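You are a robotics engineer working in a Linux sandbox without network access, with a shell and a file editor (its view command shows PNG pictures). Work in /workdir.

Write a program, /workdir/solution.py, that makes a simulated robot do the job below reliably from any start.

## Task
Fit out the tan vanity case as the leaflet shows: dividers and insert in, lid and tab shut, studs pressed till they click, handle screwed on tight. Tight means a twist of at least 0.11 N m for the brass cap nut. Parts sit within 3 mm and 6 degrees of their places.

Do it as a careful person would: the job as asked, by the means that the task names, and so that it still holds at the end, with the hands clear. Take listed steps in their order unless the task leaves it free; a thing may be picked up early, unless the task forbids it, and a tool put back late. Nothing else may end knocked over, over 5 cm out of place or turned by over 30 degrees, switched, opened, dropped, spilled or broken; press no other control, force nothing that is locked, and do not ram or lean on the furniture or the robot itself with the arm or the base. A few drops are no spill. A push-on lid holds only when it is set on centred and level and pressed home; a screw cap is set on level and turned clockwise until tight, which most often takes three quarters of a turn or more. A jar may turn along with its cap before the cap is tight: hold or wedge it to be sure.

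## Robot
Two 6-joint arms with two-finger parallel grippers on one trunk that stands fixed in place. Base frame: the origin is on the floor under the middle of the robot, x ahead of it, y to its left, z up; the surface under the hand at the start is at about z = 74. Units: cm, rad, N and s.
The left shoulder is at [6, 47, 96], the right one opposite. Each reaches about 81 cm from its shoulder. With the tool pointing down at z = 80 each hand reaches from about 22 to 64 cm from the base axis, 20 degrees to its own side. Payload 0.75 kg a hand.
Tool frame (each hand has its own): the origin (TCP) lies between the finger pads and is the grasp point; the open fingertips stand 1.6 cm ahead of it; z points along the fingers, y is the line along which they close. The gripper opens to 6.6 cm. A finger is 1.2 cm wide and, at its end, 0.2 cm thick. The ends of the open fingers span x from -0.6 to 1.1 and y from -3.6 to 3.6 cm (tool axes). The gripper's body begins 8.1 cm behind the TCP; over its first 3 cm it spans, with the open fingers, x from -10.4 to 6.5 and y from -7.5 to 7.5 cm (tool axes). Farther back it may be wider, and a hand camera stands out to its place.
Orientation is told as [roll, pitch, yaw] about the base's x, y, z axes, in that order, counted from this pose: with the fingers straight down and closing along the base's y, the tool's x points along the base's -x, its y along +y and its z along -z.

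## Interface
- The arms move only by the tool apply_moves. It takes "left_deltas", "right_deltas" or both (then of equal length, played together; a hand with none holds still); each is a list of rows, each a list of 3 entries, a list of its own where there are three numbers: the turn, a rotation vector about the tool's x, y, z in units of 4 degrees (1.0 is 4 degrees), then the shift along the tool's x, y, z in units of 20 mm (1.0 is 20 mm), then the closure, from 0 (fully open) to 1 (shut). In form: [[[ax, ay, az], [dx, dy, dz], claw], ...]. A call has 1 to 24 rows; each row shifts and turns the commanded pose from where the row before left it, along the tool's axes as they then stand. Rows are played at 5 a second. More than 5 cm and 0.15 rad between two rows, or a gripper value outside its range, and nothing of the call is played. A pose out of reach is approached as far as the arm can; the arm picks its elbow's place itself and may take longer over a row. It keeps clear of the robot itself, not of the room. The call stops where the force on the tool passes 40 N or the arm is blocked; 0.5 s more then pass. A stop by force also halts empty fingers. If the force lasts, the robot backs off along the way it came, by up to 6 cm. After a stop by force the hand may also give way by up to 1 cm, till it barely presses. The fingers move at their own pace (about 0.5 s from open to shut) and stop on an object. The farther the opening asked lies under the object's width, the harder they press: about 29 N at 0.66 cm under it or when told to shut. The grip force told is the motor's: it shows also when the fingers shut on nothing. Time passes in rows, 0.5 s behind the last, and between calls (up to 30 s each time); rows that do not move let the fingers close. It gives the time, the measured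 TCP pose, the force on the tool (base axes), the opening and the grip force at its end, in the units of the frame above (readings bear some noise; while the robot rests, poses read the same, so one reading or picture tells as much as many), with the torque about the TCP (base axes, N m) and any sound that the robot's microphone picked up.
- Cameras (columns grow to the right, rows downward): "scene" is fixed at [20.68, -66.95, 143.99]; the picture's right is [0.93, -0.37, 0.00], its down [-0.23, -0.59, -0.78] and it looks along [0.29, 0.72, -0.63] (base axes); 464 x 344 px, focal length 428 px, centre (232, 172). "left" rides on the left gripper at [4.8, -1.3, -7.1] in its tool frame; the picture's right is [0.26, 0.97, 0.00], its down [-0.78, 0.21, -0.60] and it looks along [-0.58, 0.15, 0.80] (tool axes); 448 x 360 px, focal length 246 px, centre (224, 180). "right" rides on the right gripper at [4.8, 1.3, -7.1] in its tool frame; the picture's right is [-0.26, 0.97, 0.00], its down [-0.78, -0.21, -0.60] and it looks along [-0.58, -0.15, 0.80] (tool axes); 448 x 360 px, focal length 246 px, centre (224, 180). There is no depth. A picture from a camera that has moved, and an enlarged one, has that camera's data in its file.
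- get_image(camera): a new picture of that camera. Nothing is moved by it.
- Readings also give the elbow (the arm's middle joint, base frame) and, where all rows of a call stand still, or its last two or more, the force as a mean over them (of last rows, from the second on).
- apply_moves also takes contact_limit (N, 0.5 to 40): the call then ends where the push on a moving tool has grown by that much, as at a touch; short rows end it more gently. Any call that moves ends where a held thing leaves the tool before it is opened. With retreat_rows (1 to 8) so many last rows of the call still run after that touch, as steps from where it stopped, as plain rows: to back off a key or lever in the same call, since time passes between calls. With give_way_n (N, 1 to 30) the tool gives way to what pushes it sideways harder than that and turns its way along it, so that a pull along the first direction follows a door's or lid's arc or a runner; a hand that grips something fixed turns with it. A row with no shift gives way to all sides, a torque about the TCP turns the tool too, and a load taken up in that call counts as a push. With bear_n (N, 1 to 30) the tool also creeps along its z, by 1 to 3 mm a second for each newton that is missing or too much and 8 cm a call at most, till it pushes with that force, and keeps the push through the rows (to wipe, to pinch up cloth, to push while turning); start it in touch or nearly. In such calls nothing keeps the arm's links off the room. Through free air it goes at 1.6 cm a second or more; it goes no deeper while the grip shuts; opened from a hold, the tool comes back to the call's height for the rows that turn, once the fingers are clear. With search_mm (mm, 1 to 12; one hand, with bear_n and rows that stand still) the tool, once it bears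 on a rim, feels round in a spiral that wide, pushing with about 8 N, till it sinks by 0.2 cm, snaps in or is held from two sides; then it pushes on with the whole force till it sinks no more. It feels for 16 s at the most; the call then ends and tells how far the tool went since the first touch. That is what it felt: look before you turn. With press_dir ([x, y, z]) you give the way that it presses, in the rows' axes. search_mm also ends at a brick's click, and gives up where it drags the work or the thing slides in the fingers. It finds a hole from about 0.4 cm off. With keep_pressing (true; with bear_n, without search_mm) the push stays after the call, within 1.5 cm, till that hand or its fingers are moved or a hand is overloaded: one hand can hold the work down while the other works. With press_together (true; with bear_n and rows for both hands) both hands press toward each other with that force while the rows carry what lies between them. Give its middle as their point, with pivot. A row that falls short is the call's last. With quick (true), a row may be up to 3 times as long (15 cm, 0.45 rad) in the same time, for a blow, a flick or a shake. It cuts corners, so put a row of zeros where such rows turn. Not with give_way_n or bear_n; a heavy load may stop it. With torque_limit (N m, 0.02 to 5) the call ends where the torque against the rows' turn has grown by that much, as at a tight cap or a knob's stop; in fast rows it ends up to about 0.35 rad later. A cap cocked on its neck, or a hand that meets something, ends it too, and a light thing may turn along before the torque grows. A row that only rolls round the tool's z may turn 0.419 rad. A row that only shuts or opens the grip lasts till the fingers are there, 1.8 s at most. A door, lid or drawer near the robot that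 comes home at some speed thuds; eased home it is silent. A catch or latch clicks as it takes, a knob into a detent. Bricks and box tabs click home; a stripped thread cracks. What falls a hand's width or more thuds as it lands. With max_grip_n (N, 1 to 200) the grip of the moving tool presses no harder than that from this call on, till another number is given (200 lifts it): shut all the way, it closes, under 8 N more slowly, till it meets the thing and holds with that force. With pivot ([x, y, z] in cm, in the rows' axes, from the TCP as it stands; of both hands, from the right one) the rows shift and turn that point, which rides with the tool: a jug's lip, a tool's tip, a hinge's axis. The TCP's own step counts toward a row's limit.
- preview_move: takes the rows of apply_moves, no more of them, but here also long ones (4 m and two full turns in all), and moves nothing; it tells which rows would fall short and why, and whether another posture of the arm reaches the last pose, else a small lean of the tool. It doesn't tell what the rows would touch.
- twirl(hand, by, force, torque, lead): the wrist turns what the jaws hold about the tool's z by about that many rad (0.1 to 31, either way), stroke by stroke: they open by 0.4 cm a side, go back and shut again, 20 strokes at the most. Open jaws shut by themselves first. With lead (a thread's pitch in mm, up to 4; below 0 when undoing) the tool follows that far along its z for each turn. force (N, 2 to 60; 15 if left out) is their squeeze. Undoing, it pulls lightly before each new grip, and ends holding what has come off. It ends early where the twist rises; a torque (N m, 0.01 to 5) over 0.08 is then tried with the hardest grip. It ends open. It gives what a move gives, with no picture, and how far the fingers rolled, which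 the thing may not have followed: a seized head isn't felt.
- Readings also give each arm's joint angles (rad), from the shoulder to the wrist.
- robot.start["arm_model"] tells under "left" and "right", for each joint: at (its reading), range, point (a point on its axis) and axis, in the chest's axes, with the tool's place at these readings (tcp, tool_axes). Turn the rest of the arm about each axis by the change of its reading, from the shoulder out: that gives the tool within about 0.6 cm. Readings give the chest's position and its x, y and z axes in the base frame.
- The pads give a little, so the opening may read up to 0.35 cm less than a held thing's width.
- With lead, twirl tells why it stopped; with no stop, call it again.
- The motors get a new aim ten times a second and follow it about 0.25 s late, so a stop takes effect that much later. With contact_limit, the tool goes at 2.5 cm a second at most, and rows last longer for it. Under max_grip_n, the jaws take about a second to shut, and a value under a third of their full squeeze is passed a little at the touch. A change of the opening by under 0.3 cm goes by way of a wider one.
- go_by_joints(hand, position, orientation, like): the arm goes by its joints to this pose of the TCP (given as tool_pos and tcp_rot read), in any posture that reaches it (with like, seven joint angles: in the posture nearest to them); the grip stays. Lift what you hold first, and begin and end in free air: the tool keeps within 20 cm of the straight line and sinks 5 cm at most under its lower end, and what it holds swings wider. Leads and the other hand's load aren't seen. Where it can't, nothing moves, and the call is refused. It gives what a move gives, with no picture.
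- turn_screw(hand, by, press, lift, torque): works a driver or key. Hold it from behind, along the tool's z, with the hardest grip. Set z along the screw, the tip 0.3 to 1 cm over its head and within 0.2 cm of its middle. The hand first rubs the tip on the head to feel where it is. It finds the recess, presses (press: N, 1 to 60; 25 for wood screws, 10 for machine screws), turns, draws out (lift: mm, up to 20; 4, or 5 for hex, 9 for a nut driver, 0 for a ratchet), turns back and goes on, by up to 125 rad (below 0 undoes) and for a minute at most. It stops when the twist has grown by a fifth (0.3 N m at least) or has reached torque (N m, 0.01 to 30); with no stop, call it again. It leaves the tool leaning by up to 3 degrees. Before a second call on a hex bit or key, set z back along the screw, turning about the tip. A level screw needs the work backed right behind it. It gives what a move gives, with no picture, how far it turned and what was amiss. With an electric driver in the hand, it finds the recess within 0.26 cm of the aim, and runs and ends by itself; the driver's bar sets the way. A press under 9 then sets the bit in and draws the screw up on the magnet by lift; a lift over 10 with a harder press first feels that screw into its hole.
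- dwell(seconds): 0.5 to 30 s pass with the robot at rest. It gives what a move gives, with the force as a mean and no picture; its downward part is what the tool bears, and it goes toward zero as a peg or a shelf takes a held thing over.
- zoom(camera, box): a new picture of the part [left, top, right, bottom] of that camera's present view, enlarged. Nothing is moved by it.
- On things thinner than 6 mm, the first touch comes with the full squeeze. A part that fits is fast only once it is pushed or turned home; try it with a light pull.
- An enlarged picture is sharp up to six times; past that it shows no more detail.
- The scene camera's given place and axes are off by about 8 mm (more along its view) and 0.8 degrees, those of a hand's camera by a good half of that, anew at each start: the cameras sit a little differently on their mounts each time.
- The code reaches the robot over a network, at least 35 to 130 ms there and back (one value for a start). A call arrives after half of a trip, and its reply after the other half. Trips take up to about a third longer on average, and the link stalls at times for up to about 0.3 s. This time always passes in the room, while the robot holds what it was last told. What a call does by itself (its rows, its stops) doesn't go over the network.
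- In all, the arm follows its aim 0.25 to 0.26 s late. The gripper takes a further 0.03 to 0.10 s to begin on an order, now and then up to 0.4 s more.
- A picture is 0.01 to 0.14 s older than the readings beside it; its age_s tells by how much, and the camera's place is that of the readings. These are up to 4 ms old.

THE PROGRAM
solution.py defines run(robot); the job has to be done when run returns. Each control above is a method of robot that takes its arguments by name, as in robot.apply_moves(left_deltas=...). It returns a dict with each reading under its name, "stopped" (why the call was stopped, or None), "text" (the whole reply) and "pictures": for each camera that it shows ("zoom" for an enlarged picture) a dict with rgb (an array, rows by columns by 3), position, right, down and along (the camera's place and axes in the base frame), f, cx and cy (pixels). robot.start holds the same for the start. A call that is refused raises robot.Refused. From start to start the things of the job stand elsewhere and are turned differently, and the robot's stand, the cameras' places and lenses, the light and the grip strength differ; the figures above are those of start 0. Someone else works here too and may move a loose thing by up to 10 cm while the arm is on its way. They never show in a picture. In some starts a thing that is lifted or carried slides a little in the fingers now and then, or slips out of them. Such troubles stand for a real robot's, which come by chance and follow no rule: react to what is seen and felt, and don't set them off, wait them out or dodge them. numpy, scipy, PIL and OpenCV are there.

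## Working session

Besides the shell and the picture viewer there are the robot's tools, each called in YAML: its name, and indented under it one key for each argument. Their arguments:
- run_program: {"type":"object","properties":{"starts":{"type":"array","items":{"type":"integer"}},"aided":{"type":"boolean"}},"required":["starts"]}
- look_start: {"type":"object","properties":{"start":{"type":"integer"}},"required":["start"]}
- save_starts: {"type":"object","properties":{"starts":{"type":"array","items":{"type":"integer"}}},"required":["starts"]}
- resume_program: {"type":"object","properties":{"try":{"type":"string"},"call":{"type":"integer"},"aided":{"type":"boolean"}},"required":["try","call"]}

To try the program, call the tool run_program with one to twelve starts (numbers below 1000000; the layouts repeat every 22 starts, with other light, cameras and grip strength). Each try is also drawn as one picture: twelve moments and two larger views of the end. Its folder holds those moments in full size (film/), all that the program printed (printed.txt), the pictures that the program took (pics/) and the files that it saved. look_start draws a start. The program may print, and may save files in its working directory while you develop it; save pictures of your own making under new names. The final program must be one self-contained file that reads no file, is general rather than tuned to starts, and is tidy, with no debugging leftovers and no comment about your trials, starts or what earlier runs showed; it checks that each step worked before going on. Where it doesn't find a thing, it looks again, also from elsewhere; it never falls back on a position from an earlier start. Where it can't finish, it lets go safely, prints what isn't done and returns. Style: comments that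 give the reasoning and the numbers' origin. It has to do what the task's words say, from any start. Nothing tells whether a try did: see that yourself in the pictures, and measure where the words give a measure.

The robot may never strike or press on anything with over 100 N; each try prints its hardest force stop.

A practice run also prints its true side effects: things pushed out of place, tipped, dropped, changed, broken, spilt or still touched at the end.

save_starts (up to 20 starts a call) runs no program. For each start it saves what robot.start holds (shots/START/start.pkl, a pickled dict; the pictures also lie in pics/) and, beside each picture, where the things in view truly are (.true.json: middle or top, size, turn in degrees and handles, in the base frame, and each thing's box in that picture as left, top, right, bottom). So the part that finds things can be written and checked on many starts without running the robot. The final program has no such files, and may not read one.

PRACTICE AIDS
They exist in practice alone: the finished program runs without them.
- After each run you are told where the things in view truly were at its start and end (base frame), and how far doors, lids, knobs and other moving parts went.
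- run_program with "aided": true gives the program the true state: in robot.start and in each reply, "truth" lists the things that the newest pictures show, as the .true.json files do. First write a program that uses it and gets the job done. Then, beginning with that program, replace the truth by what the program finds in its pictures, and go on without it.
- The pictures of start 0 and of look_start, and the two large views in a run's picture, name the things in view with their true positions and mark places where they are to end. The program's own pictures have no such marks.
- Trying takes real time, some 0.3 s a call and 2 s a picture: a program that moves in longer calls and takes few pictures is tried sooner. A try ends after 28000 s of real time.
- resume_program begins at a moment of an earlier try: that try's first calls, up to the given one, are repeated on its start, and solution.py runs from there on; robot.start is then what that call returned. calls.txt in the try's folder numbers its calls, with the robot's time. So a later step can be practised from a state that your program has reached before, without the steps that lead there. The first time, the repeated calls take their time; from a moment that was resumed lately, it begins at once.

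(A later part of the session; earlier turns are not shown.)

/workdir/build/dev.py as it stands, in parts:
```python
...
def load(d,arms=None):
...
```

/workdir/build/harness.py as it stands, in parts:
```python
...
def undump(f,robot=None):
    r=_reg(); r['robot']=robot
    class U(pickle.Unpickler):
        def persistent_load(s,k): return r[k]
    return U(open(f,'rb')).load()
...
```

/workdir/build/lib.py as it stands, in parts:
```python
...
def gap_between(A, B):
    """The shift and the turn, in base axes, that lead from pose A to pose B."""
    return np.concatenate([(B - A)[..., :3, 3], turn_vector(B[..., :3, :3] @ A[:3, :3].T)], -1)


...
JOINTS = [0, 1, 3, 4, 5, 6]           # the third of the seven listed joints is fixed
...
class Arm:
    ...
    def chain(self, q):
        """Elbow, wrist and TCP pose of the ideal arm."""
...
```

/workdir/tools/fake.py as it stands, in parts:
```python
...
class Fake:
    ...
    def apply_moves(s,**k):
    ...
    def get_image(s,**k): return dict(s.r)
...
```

```bash
cd /workdir; for s in 0 3; do echo "--- $s"; sed 's/  */ /g' runs/026_start$s/out.txt | grep -v calibration | cut -c1-190; done
```

```text
--- 0
#74 106s level [-0.11 -5.09 2.99] [0 -0 -0 0 0]
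#74 106s level [-0.03 1.55 -0.94] [0.01 0.03 -0.03 0 0.02 0.01 -0.04 -0.03 0.01 0.01]
#74 106s ===== 1 standing the case within reach cpu 43
#74 106s case move [inf] 4.45 Ca[45.5 35 77.91] y12.0 t0 (true [52.2 9.4 77.9] y72.0 t0) [3.03 8.21 16.85]
#78 143s case 0.45 [0.27 -1.02 -0.07 0.03 -0.34 -0.03] Ca[52.31 9.28 77.9] y72.0 t0 (true [52.2 9.4 77.9] y72.0 t0)
#81 150s hover 0.63 [-0.08 1.25 0.09 0.1 -0.34 -0.11] Ca[52.3 9.4 77.91] y71.9 t0 (true [52.2 9.4 77.9] y72.0 t0)
#86 156s settle 3 [-0.36 0.03 -0.61 -0.29 -0.39 -0.08]
#87 157s grip 1.35
#92 172s down [0.08 -0.1 0.16] [1.3, 0.8, 1.1]
#100 188s case 0.48 [0.4 2.13 -1.29 0 -0.14 0.55] Ca[45.63 35.09 77.95] y12.2 t0 (true [45.5 35.1 77.9] y12.0 t0)
#100 188s ===== 2 the long divider cpu 44
#105 197s confirm 0.55 Lo[52.84 27.79 76.86] y8.6 t0 (true [52.7 27.9 76.8] y9.0 t0)
#105 197s fetch 1.08 10.00
#107 203s hover 0.38 [-0.07 -0.18 -0.05 -0.07 0.14 0.06] Lo[52.84 27.77 76.85] y8.6 t0 (true [52.7 27.9 76.8] y9.0 t0)
#113 210s settle 4 [-0.48 -0.55 0.45 -0.41 -0.55 0.24]
#114 211s grip 0.30
#117 215s hold [0.55 0.44] [-0.15 -0.25 0.15 -0.31 -0.06 -0.21] Lo[45.74 34.81 85.97] y12.3 t4 (true [45.7 34.9 86] y12.0 t4)
#117 215s case 0.60 [-0.03 -0.74 -0.12 0.08 0 -0.14] Ca[45.64 35.01 77.94] y12.1 t0 (true [45.5 35.1 77.9] y12.0 t0)
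#119 218s settle 1 [-0.46 0.54 -0.44 0.08 0.63 0.12]
#120 222s worked [-0.36 -0.85 -0.45 -0 -0.02 -0.19] [-2.2, 0.9, 1.3]
#121 222s hold [0.5 0.41] [-0.12 -0.11 -0.01 0.03 -0.01 -0.04] Lo[45.63 34.76 82.66] y11.9 t4 (true [45.5 34.8 82.7] y12.0 t4)
#122 223s worked [-0.21 0.3 0.97 -0.02 0.02 -0.11] [1.4, -0.8, 2.9]
#122 223s settle 0 [-0.2 0.29 0.97 -0.02 0.02 -0.11]
#123 225s worked [0.62 0.99 0.63 0.07 0.13 0.12] [0.0, 1.0, 3.1]
#124 225s hold [0.46 0.39] [-0 -0.02 0.01 0.01 -0.02 0.03] Lo[45.74 34.93 80.11] y12.2 t4 (true [45.6 35 80.1] y12.0 t4)
#132 239s case 0.40 [-0.37 1.11 0.32 0.1 -0.12 0.14] Ca[45.59 35.12 77.97] y12.2 t0 (true [45.5 35.1 77.9] y12.0 t0)
#132 239s sits [0.43 0.43 0.43 0.04 0.05 0.09] [-0.08 -0.49 0.41] 0.60 Lo[45.6 35.08 76.81] y12.0 t1 (true [45.5 35.1 76.7] y12.0 t0)
#132 239s ===== 3 the short divider cpu 45
#136 247s confirm 0.62 Sh[53.53 23.4 76.85] y8.7 t1 (true [53.4 23.4 76.8] y9.0 t0)
#136 247s fetch 0.08 0.00
#139 257s hover 0.45 [-0.59 0.27 -0.15 -0.36 -0.15 0.02] Sh[53.46 23.44 76.83] y8.8 t1 (true [53.4 23.4 76.8] y9.0 t0)
#144 262s settle 3 [-0.39 0.12 -0.04 -0.17 -0.01 -0.25]
#145 264s grip 0.30
#149 272s hold [0.41 0.34] [-0.31 -0.2 0.1 -0.15 0 -0.23] Sh[45.65 35.02 86.02] y102.2 t0 (true [45.6 35 86.1] y102.0 t0)
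#149 272s case 0.53 [-0.72 -0.76 0.05 0.04 -0.02 -0.23] Ca[45.53 35.05 77.98] y12.0 t0 (true [45.5 35.1 77.9] y12.0 t0)
#151 275s settle 1 [-0.68 -0.27 0.24 0.03 0.33 -0.09]
#152 279s worked [1.05 -0.54 1.19 -0.28 -0.25 0.34] [0.0, 0.2, 3.2]
#153 279s hold [0.32 0.26] [-0.1 -0.18 0.1 -0.14 0.12 0.11] Sh[45.64 35.01 82.85] y102.2 t0 (true [45.6 35 82.6] y102.0 t3)
#154 281s worked [-1.45 -0.34 1.17 -0.05 0.2 -0.22] [-1.3, -0.6, 3.1]
#155 282s settle 1 [0.58 -0.01 0.79 0.03 -0.37 0.17]
#156 284s worked [1.55 0.48 1.38 -0.04 -0.61 -0.1] [-1.9, 1.1, 3.4]
#157 285s worked [-0.04 0.12 -0.81 -0.19 0.06 0.1] [-1.1, 1.6, 2.6]
#158 287s worked [1.15 0.73 5.86 0.34 0 -0.13] [-4.4, 1.8, 21.0]
#159 288s worked [2.32 0.32 5.65 0.09 -0.57 -0.26] [-4.7, 2.8, 25.9]
#160 288s hold [0.36 0.31] [0 -0.1 0.04 0.01 0.01 -0] Sh[45.79 35.08 77.32] y101.7 t1 (true [45.8 35.1 77.1] y102.0 t2)
#168 305s case 0.50 [7.4 0.31 -0.22 0.21 -0.09 3.42] Ca[46.26 35.07 77.96] y15.4 t0 (true [46.2 35.1 77.9] y15.0 t0)
#168 305s sits [0.47 0.2] [-0.12 0.31 -0.06] 0.24 Sh[46.24 35.06 76.75] y106.1 t0 (true [46.1 35.1 76.7] y106.0 t0)
#168 305s ===== 4 the insert cpu 47
#172 313s confirm 0.64 In[35.47 4.14 75.26] y-85.2 t0 (true [35.5 4.2 75.3] y95.0 t0)
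#172 313s fetch 0.00 0.00
#174 316s hover 0.70 [-0.36 0.54 -0.47 -0.1 0.28 0.08] In[35.44 4.2 75.21] y-85.1 t0 (true [35.5 4.2 75.3] y95.0 t0)
#177 319s settle 1 [0.05 0.16 0.12 -0.2 -0.05 -0]
#178 320s grip 1.32
#182 329s hold [0.54 0.5] [-0.77 -0.32 0.04 0.27 -1.07 -0.08] In[46.28 34.89 84.9] y15.4 t1 (true [46.2 34.9 84.9] y-165.0 t1)
#182 329s case 0.00 [0 0 0 0 0 0] Ca[46.27 35.08 77.96] y15.4 t0 (true [46.2 35.1 77.9] y15.0 t0)
#187 342s case 0.04 [-0.05 0.35 0.12 0 0 -0.31] Ca[46.26 35.12 77.97] y15.1 t0 (true [46.2 35.1 77.9] y15.0 t0)
the insert: the left hand can't get a view there
#189 346s hold [0.64 0.57] [0.14 -0.08 -0.02 -0.1 0.04 0.25] In[46.27 34.97 85.12] y-165.1 t0 (true [46.2 35 85.2] y15.0 t2)
#189 346s case 0.00 [0 0 0 0 0 0] Ca[46.27 35.08 77.96] y15.4 t0 (true [46.2 35.1 77.9] y15.0 t0)
#193 351s case 0.04 [-0.44 0.78 0.08 0 -0 0.07] Ca[46.22 35.16 77.96] y15.5 t0 (true [46.2 35.1 77.9] y15.0 t0)
the insert: the left hand can't get a view there
#195 355s hold [0.64 0.58] [0.06 -0.05 0.03 -0.02 -0.03 0.08] In[46.52 34.99 85.19] y-164.5 t0 (true [46.5 35.1 85.2] y16.0 t2)
#195 355s case 0.00 [0 0 0 0 0 0] Ca[46.27 35.08 77.96] y15.4 t0 (true [46.2 35.1 77.9] y15.0 t0)
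#199 360s case 0.04 [-0.93 1.63 0.27 0 0 -0.23] Ca[46.18 35.24 77.98] y15.2 t0 (true [46.2 35.1 77.9] y15.0 t0)
the insert: the left hand can't get a view there
#199 360s FAILED the insert
#202 369s hold [0.53 0.5] [-0.6 -0.38 0.76 0.41 -0.92 -0.18] In[38.2 7.99 77.61] y60.3 t1 (true [38.2 8.1 77.6] y-119.0 t2)
#204 371s settle 1 [0.15 -1.13 1.17 -0.94 -0.78 -0.27]
#209 380s ===== end cpu 50
#209 380s end cpu 50
--- 3
#74 100s level [0.08 -0.19 0.62] [-0.02 0.04 -0.03 0.05 -0.02]
#74 100s level [-0.02 0.49 -1.25] [-0.02 0.06 -0.01 0.05 0.01 0.03 0.02 -0.03 0.01 -0.03 -0.02 -0.02 -0.02]
#74 100s ===== 1 standing the case within reach cpu 40
#74 100s case move [inf] 2.96 Ca[48.5 36.5 77.88] y0.0 t0 (true [54 5.3 77.9] y95.0 t0) [1.56 -5.22 5.54]
#78 137s case 0.57 [0.18 -0.86 0.66 -0.06 -0.34 -0.13] Ca[53.28 5.25 77.95] y95.0 t0 (true [54 5.3 77.9] y95.0 t0)
#81 145s hover 0.66 [0.02 0.43 -0.61 -0.1 0.11 0.23] Ca[53.31 5.29 77.89] y95.2 t0 (true [54 5.3 77.9] y95.0 t0)
#85 149s settle 2 [0.3 -0.35 0.33 -0.78 -1.24 -0.01]
#86 150s grip 0.46
#89 155s !! stopped in row 4 (left hand): the force on the tool passed its limit at 40 N (the readings are from after the stop); the commanded pose is now the measured one 
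standing the case within reach: the left arm was stopped: stopped in row 4 (left hand): the force on the tool passed its limit at 40 N (the readings are from after the stop); the commanded p
#92 158s case move [inf] 2.74 Ca[45.5 36.5 79.13] y0.0 t0 (true [52.7 6.3 77.9] y97.0 t0) [1.46 -5.22 5.66]
#96 170s case 0.18 [-2.44 7.09 -1.65 0.02 -0.11 0.74] Ca[52.15 7.32 78.96] y95.2 t4 (true [52.7 6.3 77.9] y97.0 t0)
#109 198s case 0.55 [-0.06 0.14 0.53 0.02 -0.26 -0.07] Ca[51.97 6.32 77.95] y96.8 t0 (true [52.7 6.3 77.9] y97.0 t0)
#112 205s hover 0.60 [0.25 0.2 -0.57 -0.18 0.06 0.22] Ca[52.02 6.36 77.89] y97.0 t0 (true [52.7 6.3 77.9] y97.0 t0)
#119 212s settle 4 [0.71 -1.16 6.89 -0.13 -8.2 0.5]
#120 213s grip 0.61
#123 218s !! stopped in row 5 (left hand): the force on the tool passed its limit at 40 N (the readings are from after the stop); the commanded pose is now the measured one 
standing the case within reach: the left arm was stopped: stopped in row 5 (left hand): the force on the tool passed its limit at 40 N (the readings are from after the stop); the commanded p
#126 222s case move [inf] 1.88 Ca[48.5 36.5 78.6] y0.0 t0 (true [51.3 9 77.9] y97.0 t0) [-0.44 -5.22 5.54]
#130 232s case 0.22 [-0.35 -1.82 -1.77 -0 -0.15 -0.53] Ca[50.64 9.14 78.41] y95.3 t5 (true [51.3 9 77.9] y97.0 t0)
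#143 259s case 0.54 [0.06 0.21 0.52 0.02 -0.29 -0.09] Ca[50.64 9 77.96] y97.1 t0 (true [51.3 9 77.9] y97.0 t0)
#146 266s hover 0.67 [0.07 0.5 -0.65 0.05 0.05 0.15] Ca[50.67 9.05 77.89] y97.3 t0 (true [51.3 9 77.9] y97.0 t0)
#153 274s settle 4 [0.61 -0.22 0.04 -0.16 -1.94 0.13]
#154 275s grip 0.49
#156 279s !! stopped in row 5 (left hand): the force on the tool passed its limit at 40 N (the readings are from after the stop); the commanded pose is now the measured one 
standing the case within reach: the left arm was stopped: stopped in row 5 (left hand): the force on the tool passed its limit at 40 N (the readings are from after the stop); the commanded p
#156 279s FAILED standing the case within reach
#156 279s ===== end cpu 47
#160 287s end cpu 47
```

```bash
cd /workdir; cat > tools/lg.py <<'E'
import sys,pickle,numpy as np
np.set_printoptions(precision=2,suppress=True,linewidth=200)
d,a,b=sys.argv[1],int(sys.argv[2]),int(sys.argv[3]); n0=int(sys.argv[4]) if len(sys.argv)>4 else 0
log=pickle.load(open('/workdir/runs/%s/log.pkl'%d,'rb'))
for i in range(a-n0,min(b+1-n0,len(log))):
    n,k,r=log[i]; h='right' if 'right_deltas' in k else 'left'
    if n!='apply_moves': print(i+n0,n); continue
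    print(i+n0,h[0],len(k[h+'_deltas']),'p',np.array(r[h+'_tool_pos']),'q',np.delete(r[h+'_joint angles'],2),'F',np.array(r[h+'_force']),'M',np.array(r[h+'_torque']),r[h+'_opening'],r.get('heard') or '', 'STOP' if r['stopped'] else '')
E
cat > tools/o <<'E'
#!/bin/bash
# tools/o run [from-call] [to-call]
sed 's/  */ /g; s/ (the readings.*//' /workdir/runs/$1/out.txt | grep -v calibration | awk -v a=${2:-0} -v b=${3:-99999} '/^#/{n=substr($1,2)+0} n>=a&&n<=b' | cut -c1-180
E
chmod +x tools/o; python tools/lg.py 026_start3 84 92; python tools/lg.py 026_start3 119 123;  tools/o 026_start6 75 | grep -v "settle\|hold"; ls runs/026_start0/pics | tail -30 | grep png
```

```text
84 l 2 p [59.38  8.1  81.42] q [0.51 1.08 0.72 0.49 1.01 2.  ] F [ 0.3 -0.2  0.3] M [ 0.04  0.12 -0.03] 2.7  
85 l 2 p [58.96  8.21 80.79] q [0.51 1.08 0.73 0.5  1.01 2.  ] F [-8.1  5.   2.3] M [-0.08 -0.12  0.08] 2.7  
86 l 1 p [58.94  8.21 80.74] q [0.51 1.08 0.73 0.5  1.01 2.  ] F [ 2.3 -1.1  3.9] M [ 0.22  0.24 -0.08] 0.46  
87 l 9 p [58.64  8.48 83.89] q [0.51 1.06 0.64 0.45 1.15 2.05] F [ -2.3   1.2 -10.3] M [ 0.04 -0.51  0.07] 0.49  
88 l 3 p [58.88  8.19 84.88] q [0.51 1.06 0.62 0.45 1.16 2.07] F [  1.   -1.8 -10. ] M [ 0.23 -0.62  0.04] 0.49  
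89 l 22 p [58.19  9.23 81.93] q [0.5  1.07 0.69 0.45 1.13 2.05] F [-6.9  4.1 -5.5] M [ 0.1  -0.39  0.03] 0.49  STOP
90 l 1 p [57.9   9.42 81.32] q [0.5  1.07 0.71 0.45 1.12 2.05] F [ 0.7 -1.7 -7.8] M [-0.06 -0.61  0.11] 0.49  
91 l 1 p [57.91  9.13 81.93] q [0.5  1.06 0.7  0.47 1.13 2.06] F [-0.3  0.4 -4.2] M [-0.04 -0.08  0.07] 1.48  
92 l 5 p [58.24 10.73 86.04] q [0.48 0.96 0.77 0.47 1.15 2.05] F [14.2 -7.8 -1.7] M [ 0.07 -0.18  0.08] 1.48  
119 l 2 p [57.48  9.74 81.27] q [0.48 0.87 1.21 0.84 0.65 1.58] F [ 7.7 -3.6 -4.2] M [ 0.01 -0.09  0.06] 2.7  
120 l 1 p [57.45  9.73 81.3 ] q [0.48 0.87 1.21 0.85 0.65 1.61] F [ 8.4 -4.1 -0.6] M [0.13 0.29 0.07] 0.61  
121 l 8 p [57.35 10.13 84.76] q [0.46 0.87 1.06 0.71 0.89 1.76] F [-11.4   5.5  -4. ] M [ 0.12 -0.51  0.13] 0.49  
122 l 3 p [57.76  9.64 85.18] q [0.46 0.88 1.03 0.71 0.9  1.83] F [-11.7   6.3  -3.7] M [ 0.21 -0.53  0.06] 0.49  
123 l 22 p [56.51 12.27 81.86] q [0.43 0.89 1.12 0.73 0.91 1.76] F [-5.8  3.  -3.7] M [ 0.19 -0.34  0.04] 0.49  STOP
#78 141s case 0.63 [-0.4 -0.12 0.17 0.06 -0.21 0] Ca[52.17 16.25 77.92] y134.7 t0 (true [52.3 15.9 77.9] y134.0 t0)
#80 144s hover 0.78 [-1.23 0.12 -0.01 0.07 0.08 -0.04] Ca[52.07 16.26 77.92] y134.6 t0 (true [52.3 15.9 77.9] y134.0 t0)
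#88 152s grip 0.48
#91 158s !! stopped in row 4 (left hand): the force on the tool passed its limit at 40 N
standing the case within reach: the left arm was stopped: stopped in row 4 (left hand): the force on the tool passed its limit at 40 N
#94 161s case move [inf] 0.41 Ca[45.5 21.5 78.95] y144.0 t0 (true [51.2 17.4 77.9] y137.0 t0) [-0.17 -5.22 5.36]
#98 171s case 0.14 [2.8 2.51 -1.02 0.07 -0.31 0.89] Ca[50.53 18.04 78.84] y137.3 t4 (true [51.2 17.4 77.9] y137.0 t0)
#110 192s case 0.66 [-0 0.63 0.87 0.16 -0.22 -0.06] Ca[51.04 17.76 77.97] y137.4 t0 (true [51.2 17.4 77.9] y137.0 t0)
#112 195s hover 0.77 [-1.25 -0.07 -0.24 0.06 0.09 0.02] Ca[50.93 17.76 77.94] y137.4 t0 (true [51.2 17.4 77.9] y137.0 t0)
#117 200s grip 0.48
#121 209s down [0.14 0.07 0.47] [1.3, -0.2, -0.5]
#122 210s down [0.05 0.04 -0.1] [-3.7, 3.1, -0.8]
#129 222s case 0.59 [4.35 4.16 -1.88 0.16 -0.08 0.29] Ca[46 21.92 77.91] y144.5 t0 (true [46.2 21.6 77.9] y144.0 t0)
#129 222s ===== 2 the long divider cpu 44
#133 229s confirm 0.60 Lo[51.71 35.86 76.63] y-34.5 t0 (true [52.1 35.5 76.8] y-35.0 t0)
#133 229s fetch 0.03 0.00
#135 231s hover 0.45 [0.43 -1.01 0.16 -0.34 0.08 -0] Lo[51.76 35.78 76.64] y-34.5 t0 (true [52.1 35.5 76.8] y-35.0 t0)
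#140 237s grip 0.31
#143 242s case 0.76 [-0.16 -0.27 0.36 0.02 -0.02 -0.05] Ca[45.99 21.9 77.95] y144.4 t0 (true [46.2 21.6 77.9] y144.0 t0)
#148 250s worked [1.18 -0.99 2.18 -0.24 -0.5 0.33] [1.5, -0.8, 3.4]
#150 252s worked [0.09 0.85 -0.4 0.12 0.27 0.22] [-2.4, 1.6, 1.4]
#152 254s worked [1.1 -0.59 4.02 -0.34 -0.14 0.06] [0.6, 0.2, 3.1]
#160 266s case 0.51 [-0.48 1.48 0.18 0.26 -0.06 0.06] Ca[45.94 22.04 77.97] y144.5 t0 (true [46.2 21.7 77.9] y144.0 t0)
#160 266s sits [0.54 0.54 0.12 0.02 0.12 0.2] [0.52 -0.54 -0.42] 0.25 Lo[45.95 21.98 76.72] y-35.4 t0 (true [46.2 21.6 76.7] y-36.0 t0)
#160 266s ===== 3 the short divider cpu 45
#165 276s confirm 0.53 Sh[49.23 32.22 76.74] y145.5 t0 (true [49.5 31.9 76.8] y-35.0 t0)
#165 276s fetch 0.08 0.00
#167 282s hover 0.52 [-0.79 -0.14 -0.07 0.16 0.27 -0.06] Sh[49.16 32.2 76.74] y145.4 t0 (true [49.5 31.9 76.8] y-35.0 t0)
#173 288s grip 0.31
#177 296s case 0.75 [0.26 -0.99 0.29 -0.02 -0.01 0.06] Ca[45.97 21.96 78] y144.5 t0 (true [46.2 21.7 77.9] y144.0 t0)
#180 303s worked [1.26 -0.44 3.6 -0.23 -0.28 0.35] [1.1, -1.1, 2.8]
#182 305s worked [-0.17 0.69 -1.09 0.39 0.19 -0.07] [0.3, 0.7, 2.5]
#183 307s worked [0.25 -1.46 0.65 -0.29 -0.16 -0.04] [0.3, -0.3, 2.6]
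#184 308s worked [1.16 -0.33 2.19 -0.24 -0.36 0.04] [0.2, 0.1, 4.4]
#185 310s worked [1.62 -1.27 6.9 -0.49 -0.23 0.54] [-1.5, 2.6, 13.2]
#186 312s worked [4.08 -2.17 5.99 -0.45 -0.46 0.15] [-7.3, 6.0, 21.7]
#194 325s case 0.59 [8.55 -5.97 -0.58 -0 -0.04 -4.03] Ca[46.82 21.36 77.94] y140.5 t0 (true [47.1 21 77.9] y140.0 t0)
#194 325s sits [0.43 0.37 0.25] [-0 0.76 -0.13] 0.16 Sh[46.88 21.31 76.72] y-127.9 t0 (true [47.1 21 76.7] y52.0 t0)
#194 325s ===== 4 the insert cpu 46
#198 333s confirm 0.62 In[26.99 20.83 75.35] y90.7 t0 (true [27.2 20.6 75.3] y-90.0 t0)
#198 333s fetch 0.00 0.00
#201 341s hover 0.67 [-0.18 0.57 -0.27 -0.01 -0.17 -0.1] In[26.96 20.89 75.32] y90.6 t0 (true [27.2 20.6 75.3] y-90.0 t0)
#209 349s grip 1.33
#213 358s case 0.00 [0 0 0 0 0 0] Ca[46.82 21.36 77.94] y140.5 t0 (true [47.1 21 77.9] y140.0 t0)
#217 363s case 0.04 [-1.1 0.52 0.01 -0 -0 -0.23] Ca[46.71 21.41 77.94] y140.3 t0 (true [47.1 21 77.9] y140.0 t0)
the insert: the left hand can't get a view there
#219 366s case 0.00 [0 0 0 0 0 0] Ca[46.82 21.36 77.94] y140.5 t0 (true [47.1 21 77.9] y140.0 t0)
#223 372s case 0.06 [-3.09 1.66 -0.03 0 0.01 1.48] Ca[46.51 21.52 77.93] y142.0 t0 (true [47.1 21 77.9] y140.0 t0)
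the insert: the left hand can't get a view there
#225 375s case 0.00 [0 0 0 0 0 0] Ca[46.82 21.36 77.94] y140.5 t0 (true [47.1 21 77.9] y140.0 t0)
#229 380s case 0.05 [-1.12 0.21 -0.03 0.02 0.01 -0.1] Ca[46.71 21.38 77.93] y140.4 t0 (true [47.1 21 77.9] y140.0 t0)
the insert: the left hand can't get a view there
#229 380s FAILED the insert
#242 406s ===== end cpu 50
#242 406s end cpu 50
196_zoom.png
200_zoom.png
202_zoom.png
204_zoom.png
206_left.png
215_left.png
219_zoom.png
221_zoom.png
223_left.png
225_zoom.png
227_zoom.png
229_left.png
232_zoom.png
234_zoom.png
237_left.png
```

```bash
cd /workdir; python tools/lg.py 026_start6 88 92; python tools/lg.py 026_start6 117 123; ls runs/026_start6/film runs/026_start3/film; for s in 1 5; do echo "--- $s"; tools/o 026_start$s 75 | grep -v "settle"; done
```

```text
88 l 1 p [56.28 19.35 81.16] q [ 0.48  0.81  1.16  0.09  0.98 -0.34] F [ 4.6 -2.5  1. ] M [ 0.17  0.43 -0.01] 0.48  
89 l 9 p [55.83 19.5  83.93] q [ 0.47  0.79  1.1   0.09  1.1  -0.34] F [  2.   -2.  -12.8] M [ 0.13 -0.41  0.05] 0.61  
90 l 4 p [56.13 19.44 85.1 ] q [ 0.47  0.77  1.1   0.09  1.11 -0.34] F [  4.8  -3.1 -11.6] M [ 0.15 -0.43  0.03] 0.61  
91 l 11 p [54.53 20.84 82.04] q [ 0.47  0.77  1.2   0.08  1.06 -0.31] F [-8.1  4.8 -4.4] M [ 0.14 -0.33  0.07] 0.54  STOP
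92 l 1 p [54.58 20.75 82.16] q [ 0.47  0.77  1.2   0.08  1.06 -0.31] F [-4.3  2.5 -5. ] M [ 0.18 -0.15  0.03] 0.54  
117 l 1 p [54.88 21.07 81.27] q [ 0.46  0.74  1.29  0.09  0.92 -0.31] F [-4.1  1.3 -0.6] M [-0.17 -0.27  0.03] 0.48  
118 l 9 p [54.64 21.29 84.57] q [ 0.46  0.69  1.25  0.08  1.03 -0.31] F [  1.1  -0.6 -10.2] M [ 0.21 -0.39  0.01] 0.61  
119 l 2 p [55.01 21.09 85.53] q [ 0.46  0.69  1.23  0.08  1.04 -0.3 ] F [  2.3  -0.8 -11.5] M [ 0.26 -0.48 -0.01] 0.61  
120 l 8 p [49.2  25.05 86.93] q [ 0.45  0.44  1.62  0.07  0.89 -0.2 ] F [ 9.3 -5.2 -8.1] M [ 0.29 -0.05  0.02] 0.61  
121 l 12 p [49.18 25.37 82.74] q [ 0.44  0.5   1.69  0.08  0.75 -0.22] F [ 1.3 -0.2 -0.5] M [ 0.37  0.09 -0.07] 0.58  
122 l 1 p [49.1  25.33 82.16] q [ 0.44  0.51  1.69  0.08  0.74 -0.21] F [-3.7  3.1 -0.8] M [ 0.22 -0.07 -0.03] 0.54  
123 l 1 p [49.07 25.28 82.16] q [ 0.44  0.51  1.69  0.08  0.74 -0.22] F [-2.8  2.2 -5. ] M [ 0.26 -0.14  0.02] 0.54  
runs/026_start3/film:
00_0s.png
01_18s.png
02_29s.png
03_49s.png
04_67s.png
05_85s.png
06_100s.png
07_149s.png
08_183s.png
09_217s.png
10_248s.png
11_287s.png

runs/026_start6/film:
00_0s.png
01_18s.png
02_44s.png
03_61s.png
04_79s.png
05_136s.png
06_161s.png
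07_203s.png
08_242s.png
09_284s.png
10_351s.png
11_406s.png
--- 1
#78 140s case 0.54 [0.16 -0.19 -0.12 -0.14 -0.1 0.08] Ca[45.39 17.13 77.84] y-0.1 t0 (true [45.5 17 77.9] y0.0 t0)
#78 140s way 3 0.04
#84 157s lid 2.99 [-0.21 -0.14 -0.07]
#85 158s !! thud
#93 170s read case [0.14 0.5 0.49] Ca[45.29 17.24 77.91] y-0.2 t0 (true [45.4 17.1 77.9] y-1.0 t0)
#93 170s ===== 6 the tab cpu 46
#93 170s way 7 3.66
#96 179s !! click
#96 179s tab [-0.08 -6.73 5.52]
#105 198s read case [0.17 0.44 0.48] Ca[45.33 17.19 77.86] y-0.3 t0 (true [45.4 17.1 77.9] y-1.0 t0)
#105 198s ===== 7 stud 1 cpu 46
#109 207s confirm 0.69 S[23.26 2.39 74.73] y173.7 t0 (true [23.3 2.4 74.8] y166.0 t0)
#109 207s fetch 0.00 0.00
#111 209s hover 0.52 [0.18 -0.29 0.23 0.05 -0.06 0] S[23.28 2.36 74.76] y173.7 t0 (true [23.3 2.4 74.8] y166.0 t0)
#116 215s grip 1.22
#120 219s hold [0.51 0.47] [-0.16 -0.23 -0.53 -0.03 -0.12 -0] S[38.22 14.37 85.42] y59.7 t0 (true [38.3 14.3 85.5] y-159.0 t1)
#120 219s case 0.43 [-0.01 -0.03 0.21 0.03 -0.01 0.05] Ca[45.33 17.19 77.88] y-0.2 t0 (true [45.4 17.1 77.9] y-1.0 t0)
#120 219s mark 0.05 [0.06 -0]
#128 228s peck -0.49 [0.12 -0.1 -4.86 -0.89 -0.71 0.04] [4.7, -4.5, -0.3]
#129 229s !! snap
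#129 229s press 5 -0.06 [-0.5, 0.9, 17.4]
#137 240s case 0.49 [-0.16 1.19 -0.34 0.17 -0.2 -0.33] Ca[45.3 17.3 77.85] y-0.6 t0 (true [45.3 17.2 77.9] y-1.0 t0)
#137 240s sits [0.54 0.53] [-1.11 -0.53 -1] 0.76 S[37.77 13.26 83.3] y59.4 t1 (true [37.8 13.2 83.5] y-159.0 t0)
#137 240s ===== 11 collar 1 cpu 47
#141 248s confirm 0.68 C[45.91 6.31 74.23] y-144.8 t0 (true [45.9 6.2 74.3] y-87.0 t0)
#141 248s fetch 1.33 0.00
#144 254s hover 0.57 [0.26 -0.16 0.31 0.15 0.06 -0.01] C[45.93 6.3 74.26] y-144.8 t0 (true [45.9 6.2 74.3] y-87.0 t0)
#149 260s grip 2.69
#153 265s hold [0.67 0.6] [-0.95 -0.29 -0.81 -0.09 -0.25 0.02] C[39.24 19.72 86.96] y89.4 t0 (true [39.4 19.7 87] y-93.0 t0)
#153 265s case 0.70 [-0.5 -0.27 0.04 0 0.01 0.07] Ca[45.27 17.29 77.85] y-0.5 t0 (true [45.3 17.2 77.9] y-1.0 t0)
#153 265s mark 0.64 [0.01 -0]
#161 274s peck -0.47 [0.79 -0.03 -4.7 -0.43 -0.95 0.12] [2.9, -2.8, -1.8]
#162 276s worked [-1.71 1.61 -0.39 0.18 0.34 -0.31] [-2.4, 3.7, 2.5]
#169 285s case 0.52 [-0.73 0.28 0.14 0.11 -0.1 -0.3] Ca[45.18 17.31 77.87] y-0.8 t0 (true [45.2 17.2 77.9] y-1.0 t0)
#169 285s sits [0.67 0.67] [0.87 0.61 -0.46] 1.00 C[39.13 17.49 83.47] y89.0 t1 (true [39.2 17.4 83.6] y-93.0 t0)
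#169 285s ===== end cpu 48
#170 288s end cpu 48
--- 5
#78 142s case 0.52 [-0.08 -0.25 0.08 -0.05 0.07 0.09] Ca[45.16 18.43 77.91] y83.9 t0 (true [44.9 18.1 77.9] y84.0 t0)
#81 151s hover 0.62 [0.47 -0.3 0.15 -0.09 0.3 0.02] Ca[45.22 18.41 77.93] y83.9 t0 (true [44.9 18.1 77.9] y84.0 t0)
#85 156s grip 0.46
#93 185s down [0.09 -0.07 0.22] [-4.0, 1.6, -1.9]
#94 186s down [0.07 -0.07 0.11] [-1.2, -0.2, 0.4]
#101 197s case 0.63 [0.74 0.21 -1.06 0.04 0.14 -0.12] Ca[45.67 19.91 77.92] y-84.3 t0 (true [45.4 19.6 77.9] y-84.0 t0)
#101 197s ===== 5 the lid cpu 40
#106 206s case 0.57 [-0.15 0.06 -0.39 0.06 0.28 0.01] Ca[45.66 19.92 77.88] y-84.3 t0 (true [45.4 19.6 77.9] y-84.0 t0)
#106 206s way 1 0.06
#113 226s lid 3.00 [-0.08 -0.12 0.14]
#114 228s !! thud
#122 242s read case [0.09 0.47 0.45] Ca[45.81 19.96 77.94] y-84.5 t0 (true [45.5 19.7 77.9] y-85.0 t0)
#122 242s ===== 6 the tab cpu 41
#122 242s way 0 0.67
#126 252s tab [0.03 -6.85 5.61]
#127 253s !! click
#127 253s tab [-0.06 -6.58 5.56]
#135 269s read case [0.09 0.39 0.41] Ca[45.81 19.95 77.96] y-84.5 t0 (true [45.5 19.7 77.9] y-85.0 t0)
#135 269s ===== 7 stud 1 cpu 41
#139 278s confirm 0.69 S[26.69 -3.48 74.97] y55.8 t0 (true [26.4 -3.8 74.8] y-98.0 t0)
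#139 278s fetch 0.00 0.00
#141 281s hover 0.57 [0.02 0.22 0.13 -0.03 0.01 -0] S[26.69 -3.46 74.99] y55.8 t0 (true [26.4 -3.8 74.8] y-98.0 t0)
#146 287s grip 1.25
#150 293s hold [0.46 0.43] [-0.62 -0.21 -0.01 -0.01 0.18 0] S[41.14 25.56 85.79] y-84.6 t0 (true [40.9 25.2 85.7] y-89.0 t2)
#150 293s case 0.43 [-0.07 -0.29 -0.21 -0 0.04 -0.05] Ca[45.79 19.92 77.94] y-84.5 t0 (true [45.5 19.7 77.9] y-85.0 t0)
#150 293s mark 0.07 [0.07 -0.24]
#153 297s peck -0.01 [1.5 -0.2 -0.15 -1.02 -1.95 0.19] [2.4, -1.1, 5.7]
#157 299s hold [0.54 0.5] [-0.12 -0.09 0.1 0.02 0.11 -0] S[41.26 25.7 85.64] y-84.7 t0 (true [41 25.4 85.6] y-90.0 t2)
#157 299s case 0.42 [0.22 0.14 -0.07 -0.01 0.04 0.05] Ca[45.81 19.93 77.93] y-84.5 t0 (true [45.5 19.7 77.9] y-85.0 t0)
#157 299s mark 0.05 [0.01 -0.13]
#163 307s peck -0.01 [2.15 -1.79 -0.09 -1.21 -1.85 -0.03] [2.1, -0.4, 5.9]
#167 309s hold [0.53 0.47] [-0.03 -0.04 0.08 0.03 0.07 0] S[41.18 25.74 85.59] y-84.7 t0 (true [40.9 25.4 85.5] y-90.0 t2)
#167 309s case 0.40 [-0.25 0.15 -0.06 -0 0.03 -0.02] Ca[45.79 19.95 77.92] y-84.5 t0 (true [45.5 19.7 77.9] y-85.0 t0)
#167 309s mark 0.05 [-0.02 -0.16]
#173 317s peck -0.02 [1.96 -0.14 -0.24 -0.68 -2.04 0.33] [2.6, -0.6, 5.8]
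#177 319s hold [0.52 0.45] [-0.02 -0.03 0.06 0.03 0.09 0] S[41.21 25.71 85.63] y-84.4 t0 (true [41 25.4 85.6] y-89.0 t2)
#177 319s case 0.39 [0.08 -0.09 -0.11 -0.02 0.04 0.01] Ca[45.79 19.94 77.91] y-84.5 t0 (true [45.5 19.7 77.9] y-85.0 t0)
#177 319s mark 0.05 [-0.01 -0.14]
#184 328s peck -0.33 [-0.12 0.43 -3.32 -0.81 -1.65 0.32] [4.4, -2.8, -0.4]
#185 329s !! snap
#185 329s press 5 0.02 [1.0, 0.4, 14.2]
#193 340s case 0.55 [-1.56 1.44 0.18 0 0.03 0.46] Ca[45.64 20.08 77.93] y-84.0 t0 (true [45.4 19.8 77.9] y-84.0 t0)
#193 340s sits [0.51 0.5] [-0.14 -0.86 -0.08] 0.17 S[40.79 27.13 83.47] y-84.0 t0 (true [40.5 26.8 83.5] y-89.0 t0)
#193 340s ===== 11 collar 1 cpu 42
#197 350s confirm 0.68 C[59.14 7.14 74.28] y178.0 t0 (true [58.9 6.9 74.3] y-120.0 t0)
#197 350s fetch inf False
collar 1: neither hand can take the collar
#201 357s confirm 0.68 C[59.15 7.14 74.31] y178.4 t0 (true [58.9 6.9 74.3] y-120.0 t0)
#201 357s fetch inf False
collar 1: neither hand can take the collar
#205 364s confirm 0.68 C[59.11 7.15 74.29] y179.0 t0 (true [58.9 6.9 74.3] y-120.0 t0)
#205 364s fetch inf False
collar 1: neither hand can take the collar
#205 364s FAILED collar 1
#206 368s ===== end cpu 43
#206 368s end cpu 43
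```

```bash
cd /workdir; cat > solution.py <<'E'
import pickle, numpy as np
def run(robot):
    log=pickle.load(open('/workdir/runs/026_start6/log.pkl','rb'))
    def show(r):
        t=[t for t in robot.get_image(camera='left')['truth'] if t['name'].endswith('vanity case')]
        print(r['left_tool_pos'],r['left_force'],r['left_torque'],r['left_opening'],r.get('stopped'),[(x['centre'],x.get('tilt')) for x in t])
    show(robot.start); robot.get_image(camera='scene')
    rows=log[91][1]['left_deltas']; print(rows)
    for row in rows: show(robot.apply_moves(left_deltas=[row]))
    robot.get_image(camera='scene')
E
```

```text
(no output)
```

resume_program:
  try: "026_start6"
  call: 90
  aided: true

```text
start 6: the program ran to its end; ended at 167 s after 25 calls; force stops 1, the hardest at 40 N; side effects: vc case is still touched; picture: runs/027_start6/film.png
truly, at the start (base frame, cm): tan vanity case middle [52.3, 15.9, 77.9], turned 134.0 degrees; long divider middle [52.1, 35.5, 76.8], turned -35.0 degrees; short divider middle [49.5, 31.9, 76.8], turned -35.0 degrees; cream jewellery insert middle [27.2, 20.6, 75.3], turned -90.0 degrees; leather handle middle [30.0, 38.5, 75.5], turned 152.0 degrees; brass handle collar middle [28.5, -5.1, 74.3], turned 65.0 degrees; brass handle collar middle [37.6, 8.1, 74.3], turned -26.0 degrees; brass cap nut middle [39.1, -1.9, 76.0], turned 139.0 degrees; brass cap nut middle [31.4, 7.6, 75.0], turned -169.0 degrees; brass corner stud middle [57.5, 2.8, 74.8], turned 106.0 degrees; brass corner stud middle [36.3, -11.8, 74.8], turned 149.0 degrees; brass corner stud middle [36.2, 14.8, 74.8], turned 170.0 degrees; closing tab middle [45.7, 9.5, 94.7], turned to 85.0 degrees (shut 0.0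, open 100.0); vanity case lid middle [47.0, 10.7, 87.1], turned to 102.0 degrees (shut 0.0, open 102.0); fittings board middle [40.5, -4.5, 74.5], turned -90.0 degrees; brown oil bottle middle [30.8, 53.3, 77.3], turned -90.0 degrees
truly, at the end (base frame, cm): tan vanity case middle [44.9, 21.8, 78.1], turned 143.0 degrees; long divider middle [52.1, 35.5, 76.8], turned -35.0 degrees; short divider middle [49.5, 31.9, 76.8], turned -35.0 degrees; cream jewellery insert middle [27.2, 20.6, 75.3], turned -90.0 degrees; leather handle middle [30.0, 38.5, 75.5], turned 152.0 degrees; brass handle collar middle [28.5, -5.1, 74.3], turned 65.0 degrees; brass handle collar middle [37.6, 8.1, 74.3], turned -26.0 degrees; brass cap nut middle [39.1, -1.9, 76.0], turned 139.0 degrees; brass cap nut middle [31.4, 7.6, 75.0], turned -169.0 degrees; divider stand middle [50.8, 33.7, 75.0], turned -125.0 degrees; vanity case lid middle [40.2, 15.6, 87.1], turned to 102.0 degrees (shut 0.0, open 102.0); closing tab middle [39.0, 14.0, 94.5], turned to 85.1 degrees (shut 0.0, open 100.0); leaflet middle [75.4, 34.9, 87.3], turned -85.0 degrees; trough lid middle [27.5, -40.8, 75.2], turned -90.0 degrees; white paint trough middle [28.7, -29.5, 75.5], turned -90.0 degrees; roller base middle [41.2, -43.0, 78.0], turned -90.0 degrees
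truly, parts that move: closing tab turns from 0 (shut) to 100 (open) degrees: 85 at the start, 85 to 85.1 on the way, 85.1 at the end; vanity case lid turns from 0 (shut) to 102 (open) degrees: 102 at the start, 102 to 102 on the way, 102 at the end
[56.11, 19.45, 85.07] [5.0, -2.6, -12.2] [0.14, -0.42, 0.05] 0.61 None [([52.5, 16.2, 81.0], 8)]
[[[-0.04, -0.11, -0.15], [0.14, -0.01, -0.15], 1.0], [[-0.06, 0.0, -0.26], [0.47, 0.02, -0.08], 1.0], [[-0.04, 0.01, -0.23], [0.45, -0.02, -0.08], 1.0], [[-0.05, 0.01, -0.23], [0.44, -0.02, -0.08], 1.0], [[-0.05, 0.0, -0.23], [0.45, -0.01, -0.07], 1.0], [[-0.05, 0.01, -0.23], [0.45, -0.01, -0.08], 1.0], [[-0.04, 0.0, -0.23], [0.45, 0.0, -0.08], 1.0], [[-0.05, 0.01, -0.23], [0.45, 0.01, -0.08], 1.0], [[-0.05, 0.01, -0.23], [0.44, 0.01, -0.07], 1.0], [[-0.05, 0.0, -0.22], [0.45, 0.02, -0.08], 1.0], [[-0.04, 0.01, -0.23], [0.45, 0.03, -0.08], 1.0]]
[55.98, 19.53, 84.69] [22.7, -11.7, -12.9] [0.33, -0.16, 0.02] 0.61 None [([52.3, 16.3, 80.6], 8)]
[54.91, 20.43, 82.5] [-4.1, 2.0, -2.9] [0.04, -0.41, 0.03] 0.58 stopped in row 1 (left hand): the force on the tool passed its limit at 40 N (the readings are from after the stop); the commanded pose is now the measured one [([51.2, 17.1, 78.6], 7)]
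[54.1, 21.1, 81.18] [11.7, -5.7, -5.9] [0.23, 0.05, 0.05] 0.48 None [([50.3, 17.5, 77.9], 0)]
[53.39, 21.55, 81.18] [11.2, -6.5, -5.8] [0.14, 0.1, 0.08] 0.48 None [([49.5, 18.0, 77.9], 0)]
[52.58, 22.11, 81.2] [10.8, -5.1, -5.9] [0.13, 0.05, 0.08] 0.48 None [([48.8, 18.5, 77.9], 0)]
[51.81, 22.81, 81.23] [11.0, -5.6, -7.1] [0.28, 0.08, 0.07] 0.48 None [([48.1, 19.1, 77.9], 0)]
[51.14, 23.34, 81.28] [10.7, -5.0, -7.9] [0.24, -0.08, 0.0] 0.48 None [([47.5, 19.6, 78.0], 0)]
[50.45, 23.95, 81.33] [9.9, -5.8, -7.9] [0.23, -0.14, 0.0] 0.48 None [([46.8, 20.2, 78.0], 1)]
[49.75, 24.51, 81.43] [9.4, -5.3, -8.2] [0.11, -0.15, 0.06] 0.48 None [([46.2, 20.7, 78.0], 1)]
[49.04, 25.14, 81.5] [8.7, -4.0, -8.5] [0.16, -0.14, 0.05] 0.48 None [([45.6, 21.3, 78.1], 2)]
[48.29, 25.68, 81.52] [9.8, -4.7, -7.6] [0.34, 0.04, -0.04] 0.48 None [([44.9, 21.8, 78.1], 2)]
```

```bash
cd /workdir; cat > /tmp/a.py <<'E'
from dev import *
J=undump('/workdir/runs/026_start6/ck_0074.pkl')[0]; A=J.left
def tau(q,F,M):
    T=A.chain(q)[2]; Jac=gap_between(T,A.chain(q+1e-4*np.eye(6))[2]).T/1e-4; Jac[:3]/=100
    return Jac.T@np.r_[F,M]
print(A.shoulder,A.upper,A.fore,A.hand,A.crook)
for run,rng in (('026_start6',list(range(86,93))+list(range(117,124))),('026_start3',range(85,93)),('026_start0',range(87,94)),('026_start5',range(85,95))):
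    log=pickle.load(open('/workdir/runs/%s/log.pkl'%run,'rb')); print(run)
    for i in rng:
        r=log[i][2]
        if 'left_force' in r: q=np.array(r['left_joint angles'])[JOINTS]; print(i,q,tau(q,r['left_force'],r['left_torque']))
q=np.array([0.47,0.77,1.1,0.09,1.11,-0.34]); print(tau(q,[22.7,-11.7,-12.9],[0.33,-0.16,0.02]))
E
cd build; python - </tmp/a.py
```

```text
[ 6.   46.99 96.01] 30.587832548253562 30.003473132289205 19.98146140801518 0.1960013615398319
026_start6
86 [ 0.47  0.81  1.16  0.1   0.98 -0.34] [ 0.25  0.36 -0.05  0.14 -0.12  0.02]
87 [ 0.47  0.81  1.16  0.09  0.98 -0.34] [-0.03  0.18 -0.13 -0.04 -0.1  -0.01]
88 [ 0.48  0.81  1.16  0.09  0.98 -0.34] [-0.01 -0.89 -1.49  0.1  -0.6   0.03]
89 [ 0.47  0.79  1.1   0.09  1.1  -0.34] [ 0.4   6.65  2.94 -0.31 -0.47 -0.02]
90 [ 0.47  0.77  1.1   0.09  1.11 -0.34] [ 0.2   5.69  1.79 -0.36 -1.06 -0.05]
91 [ 0.47  0.77  1.2   0.08  1.06 -0.31] [-0.28  3.51  4.04 -0.45  1.71  0.02]
92 [ 0.47  0.77  1.2   0.08  1.06 -0.31] [-0.12  3.4   3.01 -0.34  1.04 -0.  ]
117 [ 0.46  0.74  1.29  0.09  0.92 -0.31] [0.4  0.64 1.27 0.11 0.54 0.01]
118 [ 0.46  0.69  1.25  0.08  1.03 -0.31] [-0.    5.21  2.55 -0.45 -0.18 -0.07]
119 [ 0.46  0.69  1.23  0.08  1.04 -0.3 ] [-0.2   5.82  2.63 -0.62 -0.39 -0.11]
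120 [ 0.45  0.44  1.62  0.07  0.89 -0.2 ] [ 0.19  3.04 -1.05 -0.16 -1.7  -0.03]
121 [ 0.44  0.5   1.69  0.08  0.75 -0.22] [-0.13  0.31 -0.08 -0.33 -0.   -0.12]
122 [ 0.44  0.51  1.69  0.08  0.74 -0.21] [-0.5   1.06  1.99 -0.4   0.95 -0.07]
123 [ 0.44  0.51  1.69  0.08  0.74 -0.22] [-0.36  2.88  2.69 -0.4   0.84 -0.04]
026_start3
85 [0.51 1.08 0.73 0.5  1.01 2.  ] [ 0.42 -0.19  1.33 -0.04  1.48  0.01]
86 [0.51 1.08 0.73 0.5  1.01 2.  ] [-0.23 -2.61 -1.7   0.24 -0.37  0.03]
87 [0.51 1.06 0.64 0.45 1.15 2.05] [ 0.18  6.56  3.8  -1.09  0.57 -0.19]
88 [0.51 1.06 0.62 0.45 1.16 2.07] [ 0.52  5.89  2.82 -1.1  -0.2  -0.29]
89 [0.5  1.07 0.69 0.45 1.13 2.05] [ 0.43  4.35  3.48 -0.85  1.46 -0.16]
90 [0.5  1.07 0.71 0.45 1.12 2.05] [ 0.51  4.19  1.78 -0.6  -0.51 -0.19]
91 [0.5  1.06 0.7  0.47 1.13 2.06] [-0.16  2.65  1.47 -0.36  0.14  0.02]
92 [0.48 0.96 0.77 0.47 1.15 2.05] [-1.16 -0.66 -3.13  0.01 -3.18 -0.02]
026_start0
87 [0.64 0.39 1.52 0.12 0.98 1.83] [-0.18 -0.65 -0.92 -0.05 -0.54 -0.04]
88 [0.63 0.38 1.43 0.11 1.13 1.86] [ 0.2   5.06  2.61 -0.09 -0.01  0.04]
89 [0.63 0.36 1.4  0.12 1.14 1.86] [ 0.16  5.23  2.3  -0.18 -0.18  0.06]
90 [0.27 0.19 1.55 0.27 1.32 0.96] [-0.92  3.51 -0.29 -0.86 -1.94  0.03]
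91 [-0.05  0.3   1.5   0.24  1.48  0.12] [ 0.11  1.71  1.57 -0.55  0.24  0.03]
92 [-0.04  0.35  1.58  0.24  1.37  0.1 ] [-0.27 -0.16 -0.33 -0.24  0.11  0.  ]
93 [-0.04  0.35  1.58  0.25  1.37  0.09] [-0.48  0.75 -0.48 -0.41 -0.68  0.03]
026_start5
85 [0.55 0.78 1.22 0.07 1.15 2.02] [-0.05 -0.61 -1.74  0.07 -0.93 -0.03]
86 [0.55 0.73 1.17 0.07 1.27 2.02] [-0.04  4.73  1.62 -0.39 -1.13 -0.06]
87 [0.55 0.72 1.16 0.07 1.28 2.01] [-0.09  4.82  1.69 -0.29 -1.12 -0.04]
88 [0.6  0.74 1.11 0.08 1.3  1.48] [-0.11  1.76  0.66 -0.02 -0.44 -0.01]
89 [0.65 0.7  1.19 0.08 1.27 0.92] [ 0.16  3.65  0.88  0.17 -1.22 -0.03]
90 [0.68 0.62 1.33 0.08 1.2  0.37] [ 0.06  2.75 -1.44  0.38 -2.52 -0.01]
91 [ 0.69  0.53  1.5   0.08  1.13 -0.2 ] [ 0.14  3.15 -1.23  0.39 -2.17 -0.01]
92 [ 0.66  0.44  1.66  0.08  1.06 -0.81] [ 0.01  3.12 -0.99  0.28 -1.65  0.01]
93 [ 0.66  0.53  1.68  0.07  0.95 -0.81] [0.51 1.36 1.92 0.38 0.74 0.05]
94 [ 0.66  0.53  1.68  0.07  0.94 -0.81] [ 0.43  0.22  0.49  0.11  0.45 -0.01]
[-0.35  4.53 -3.15 -0.39 -4.63 -0.04]
```

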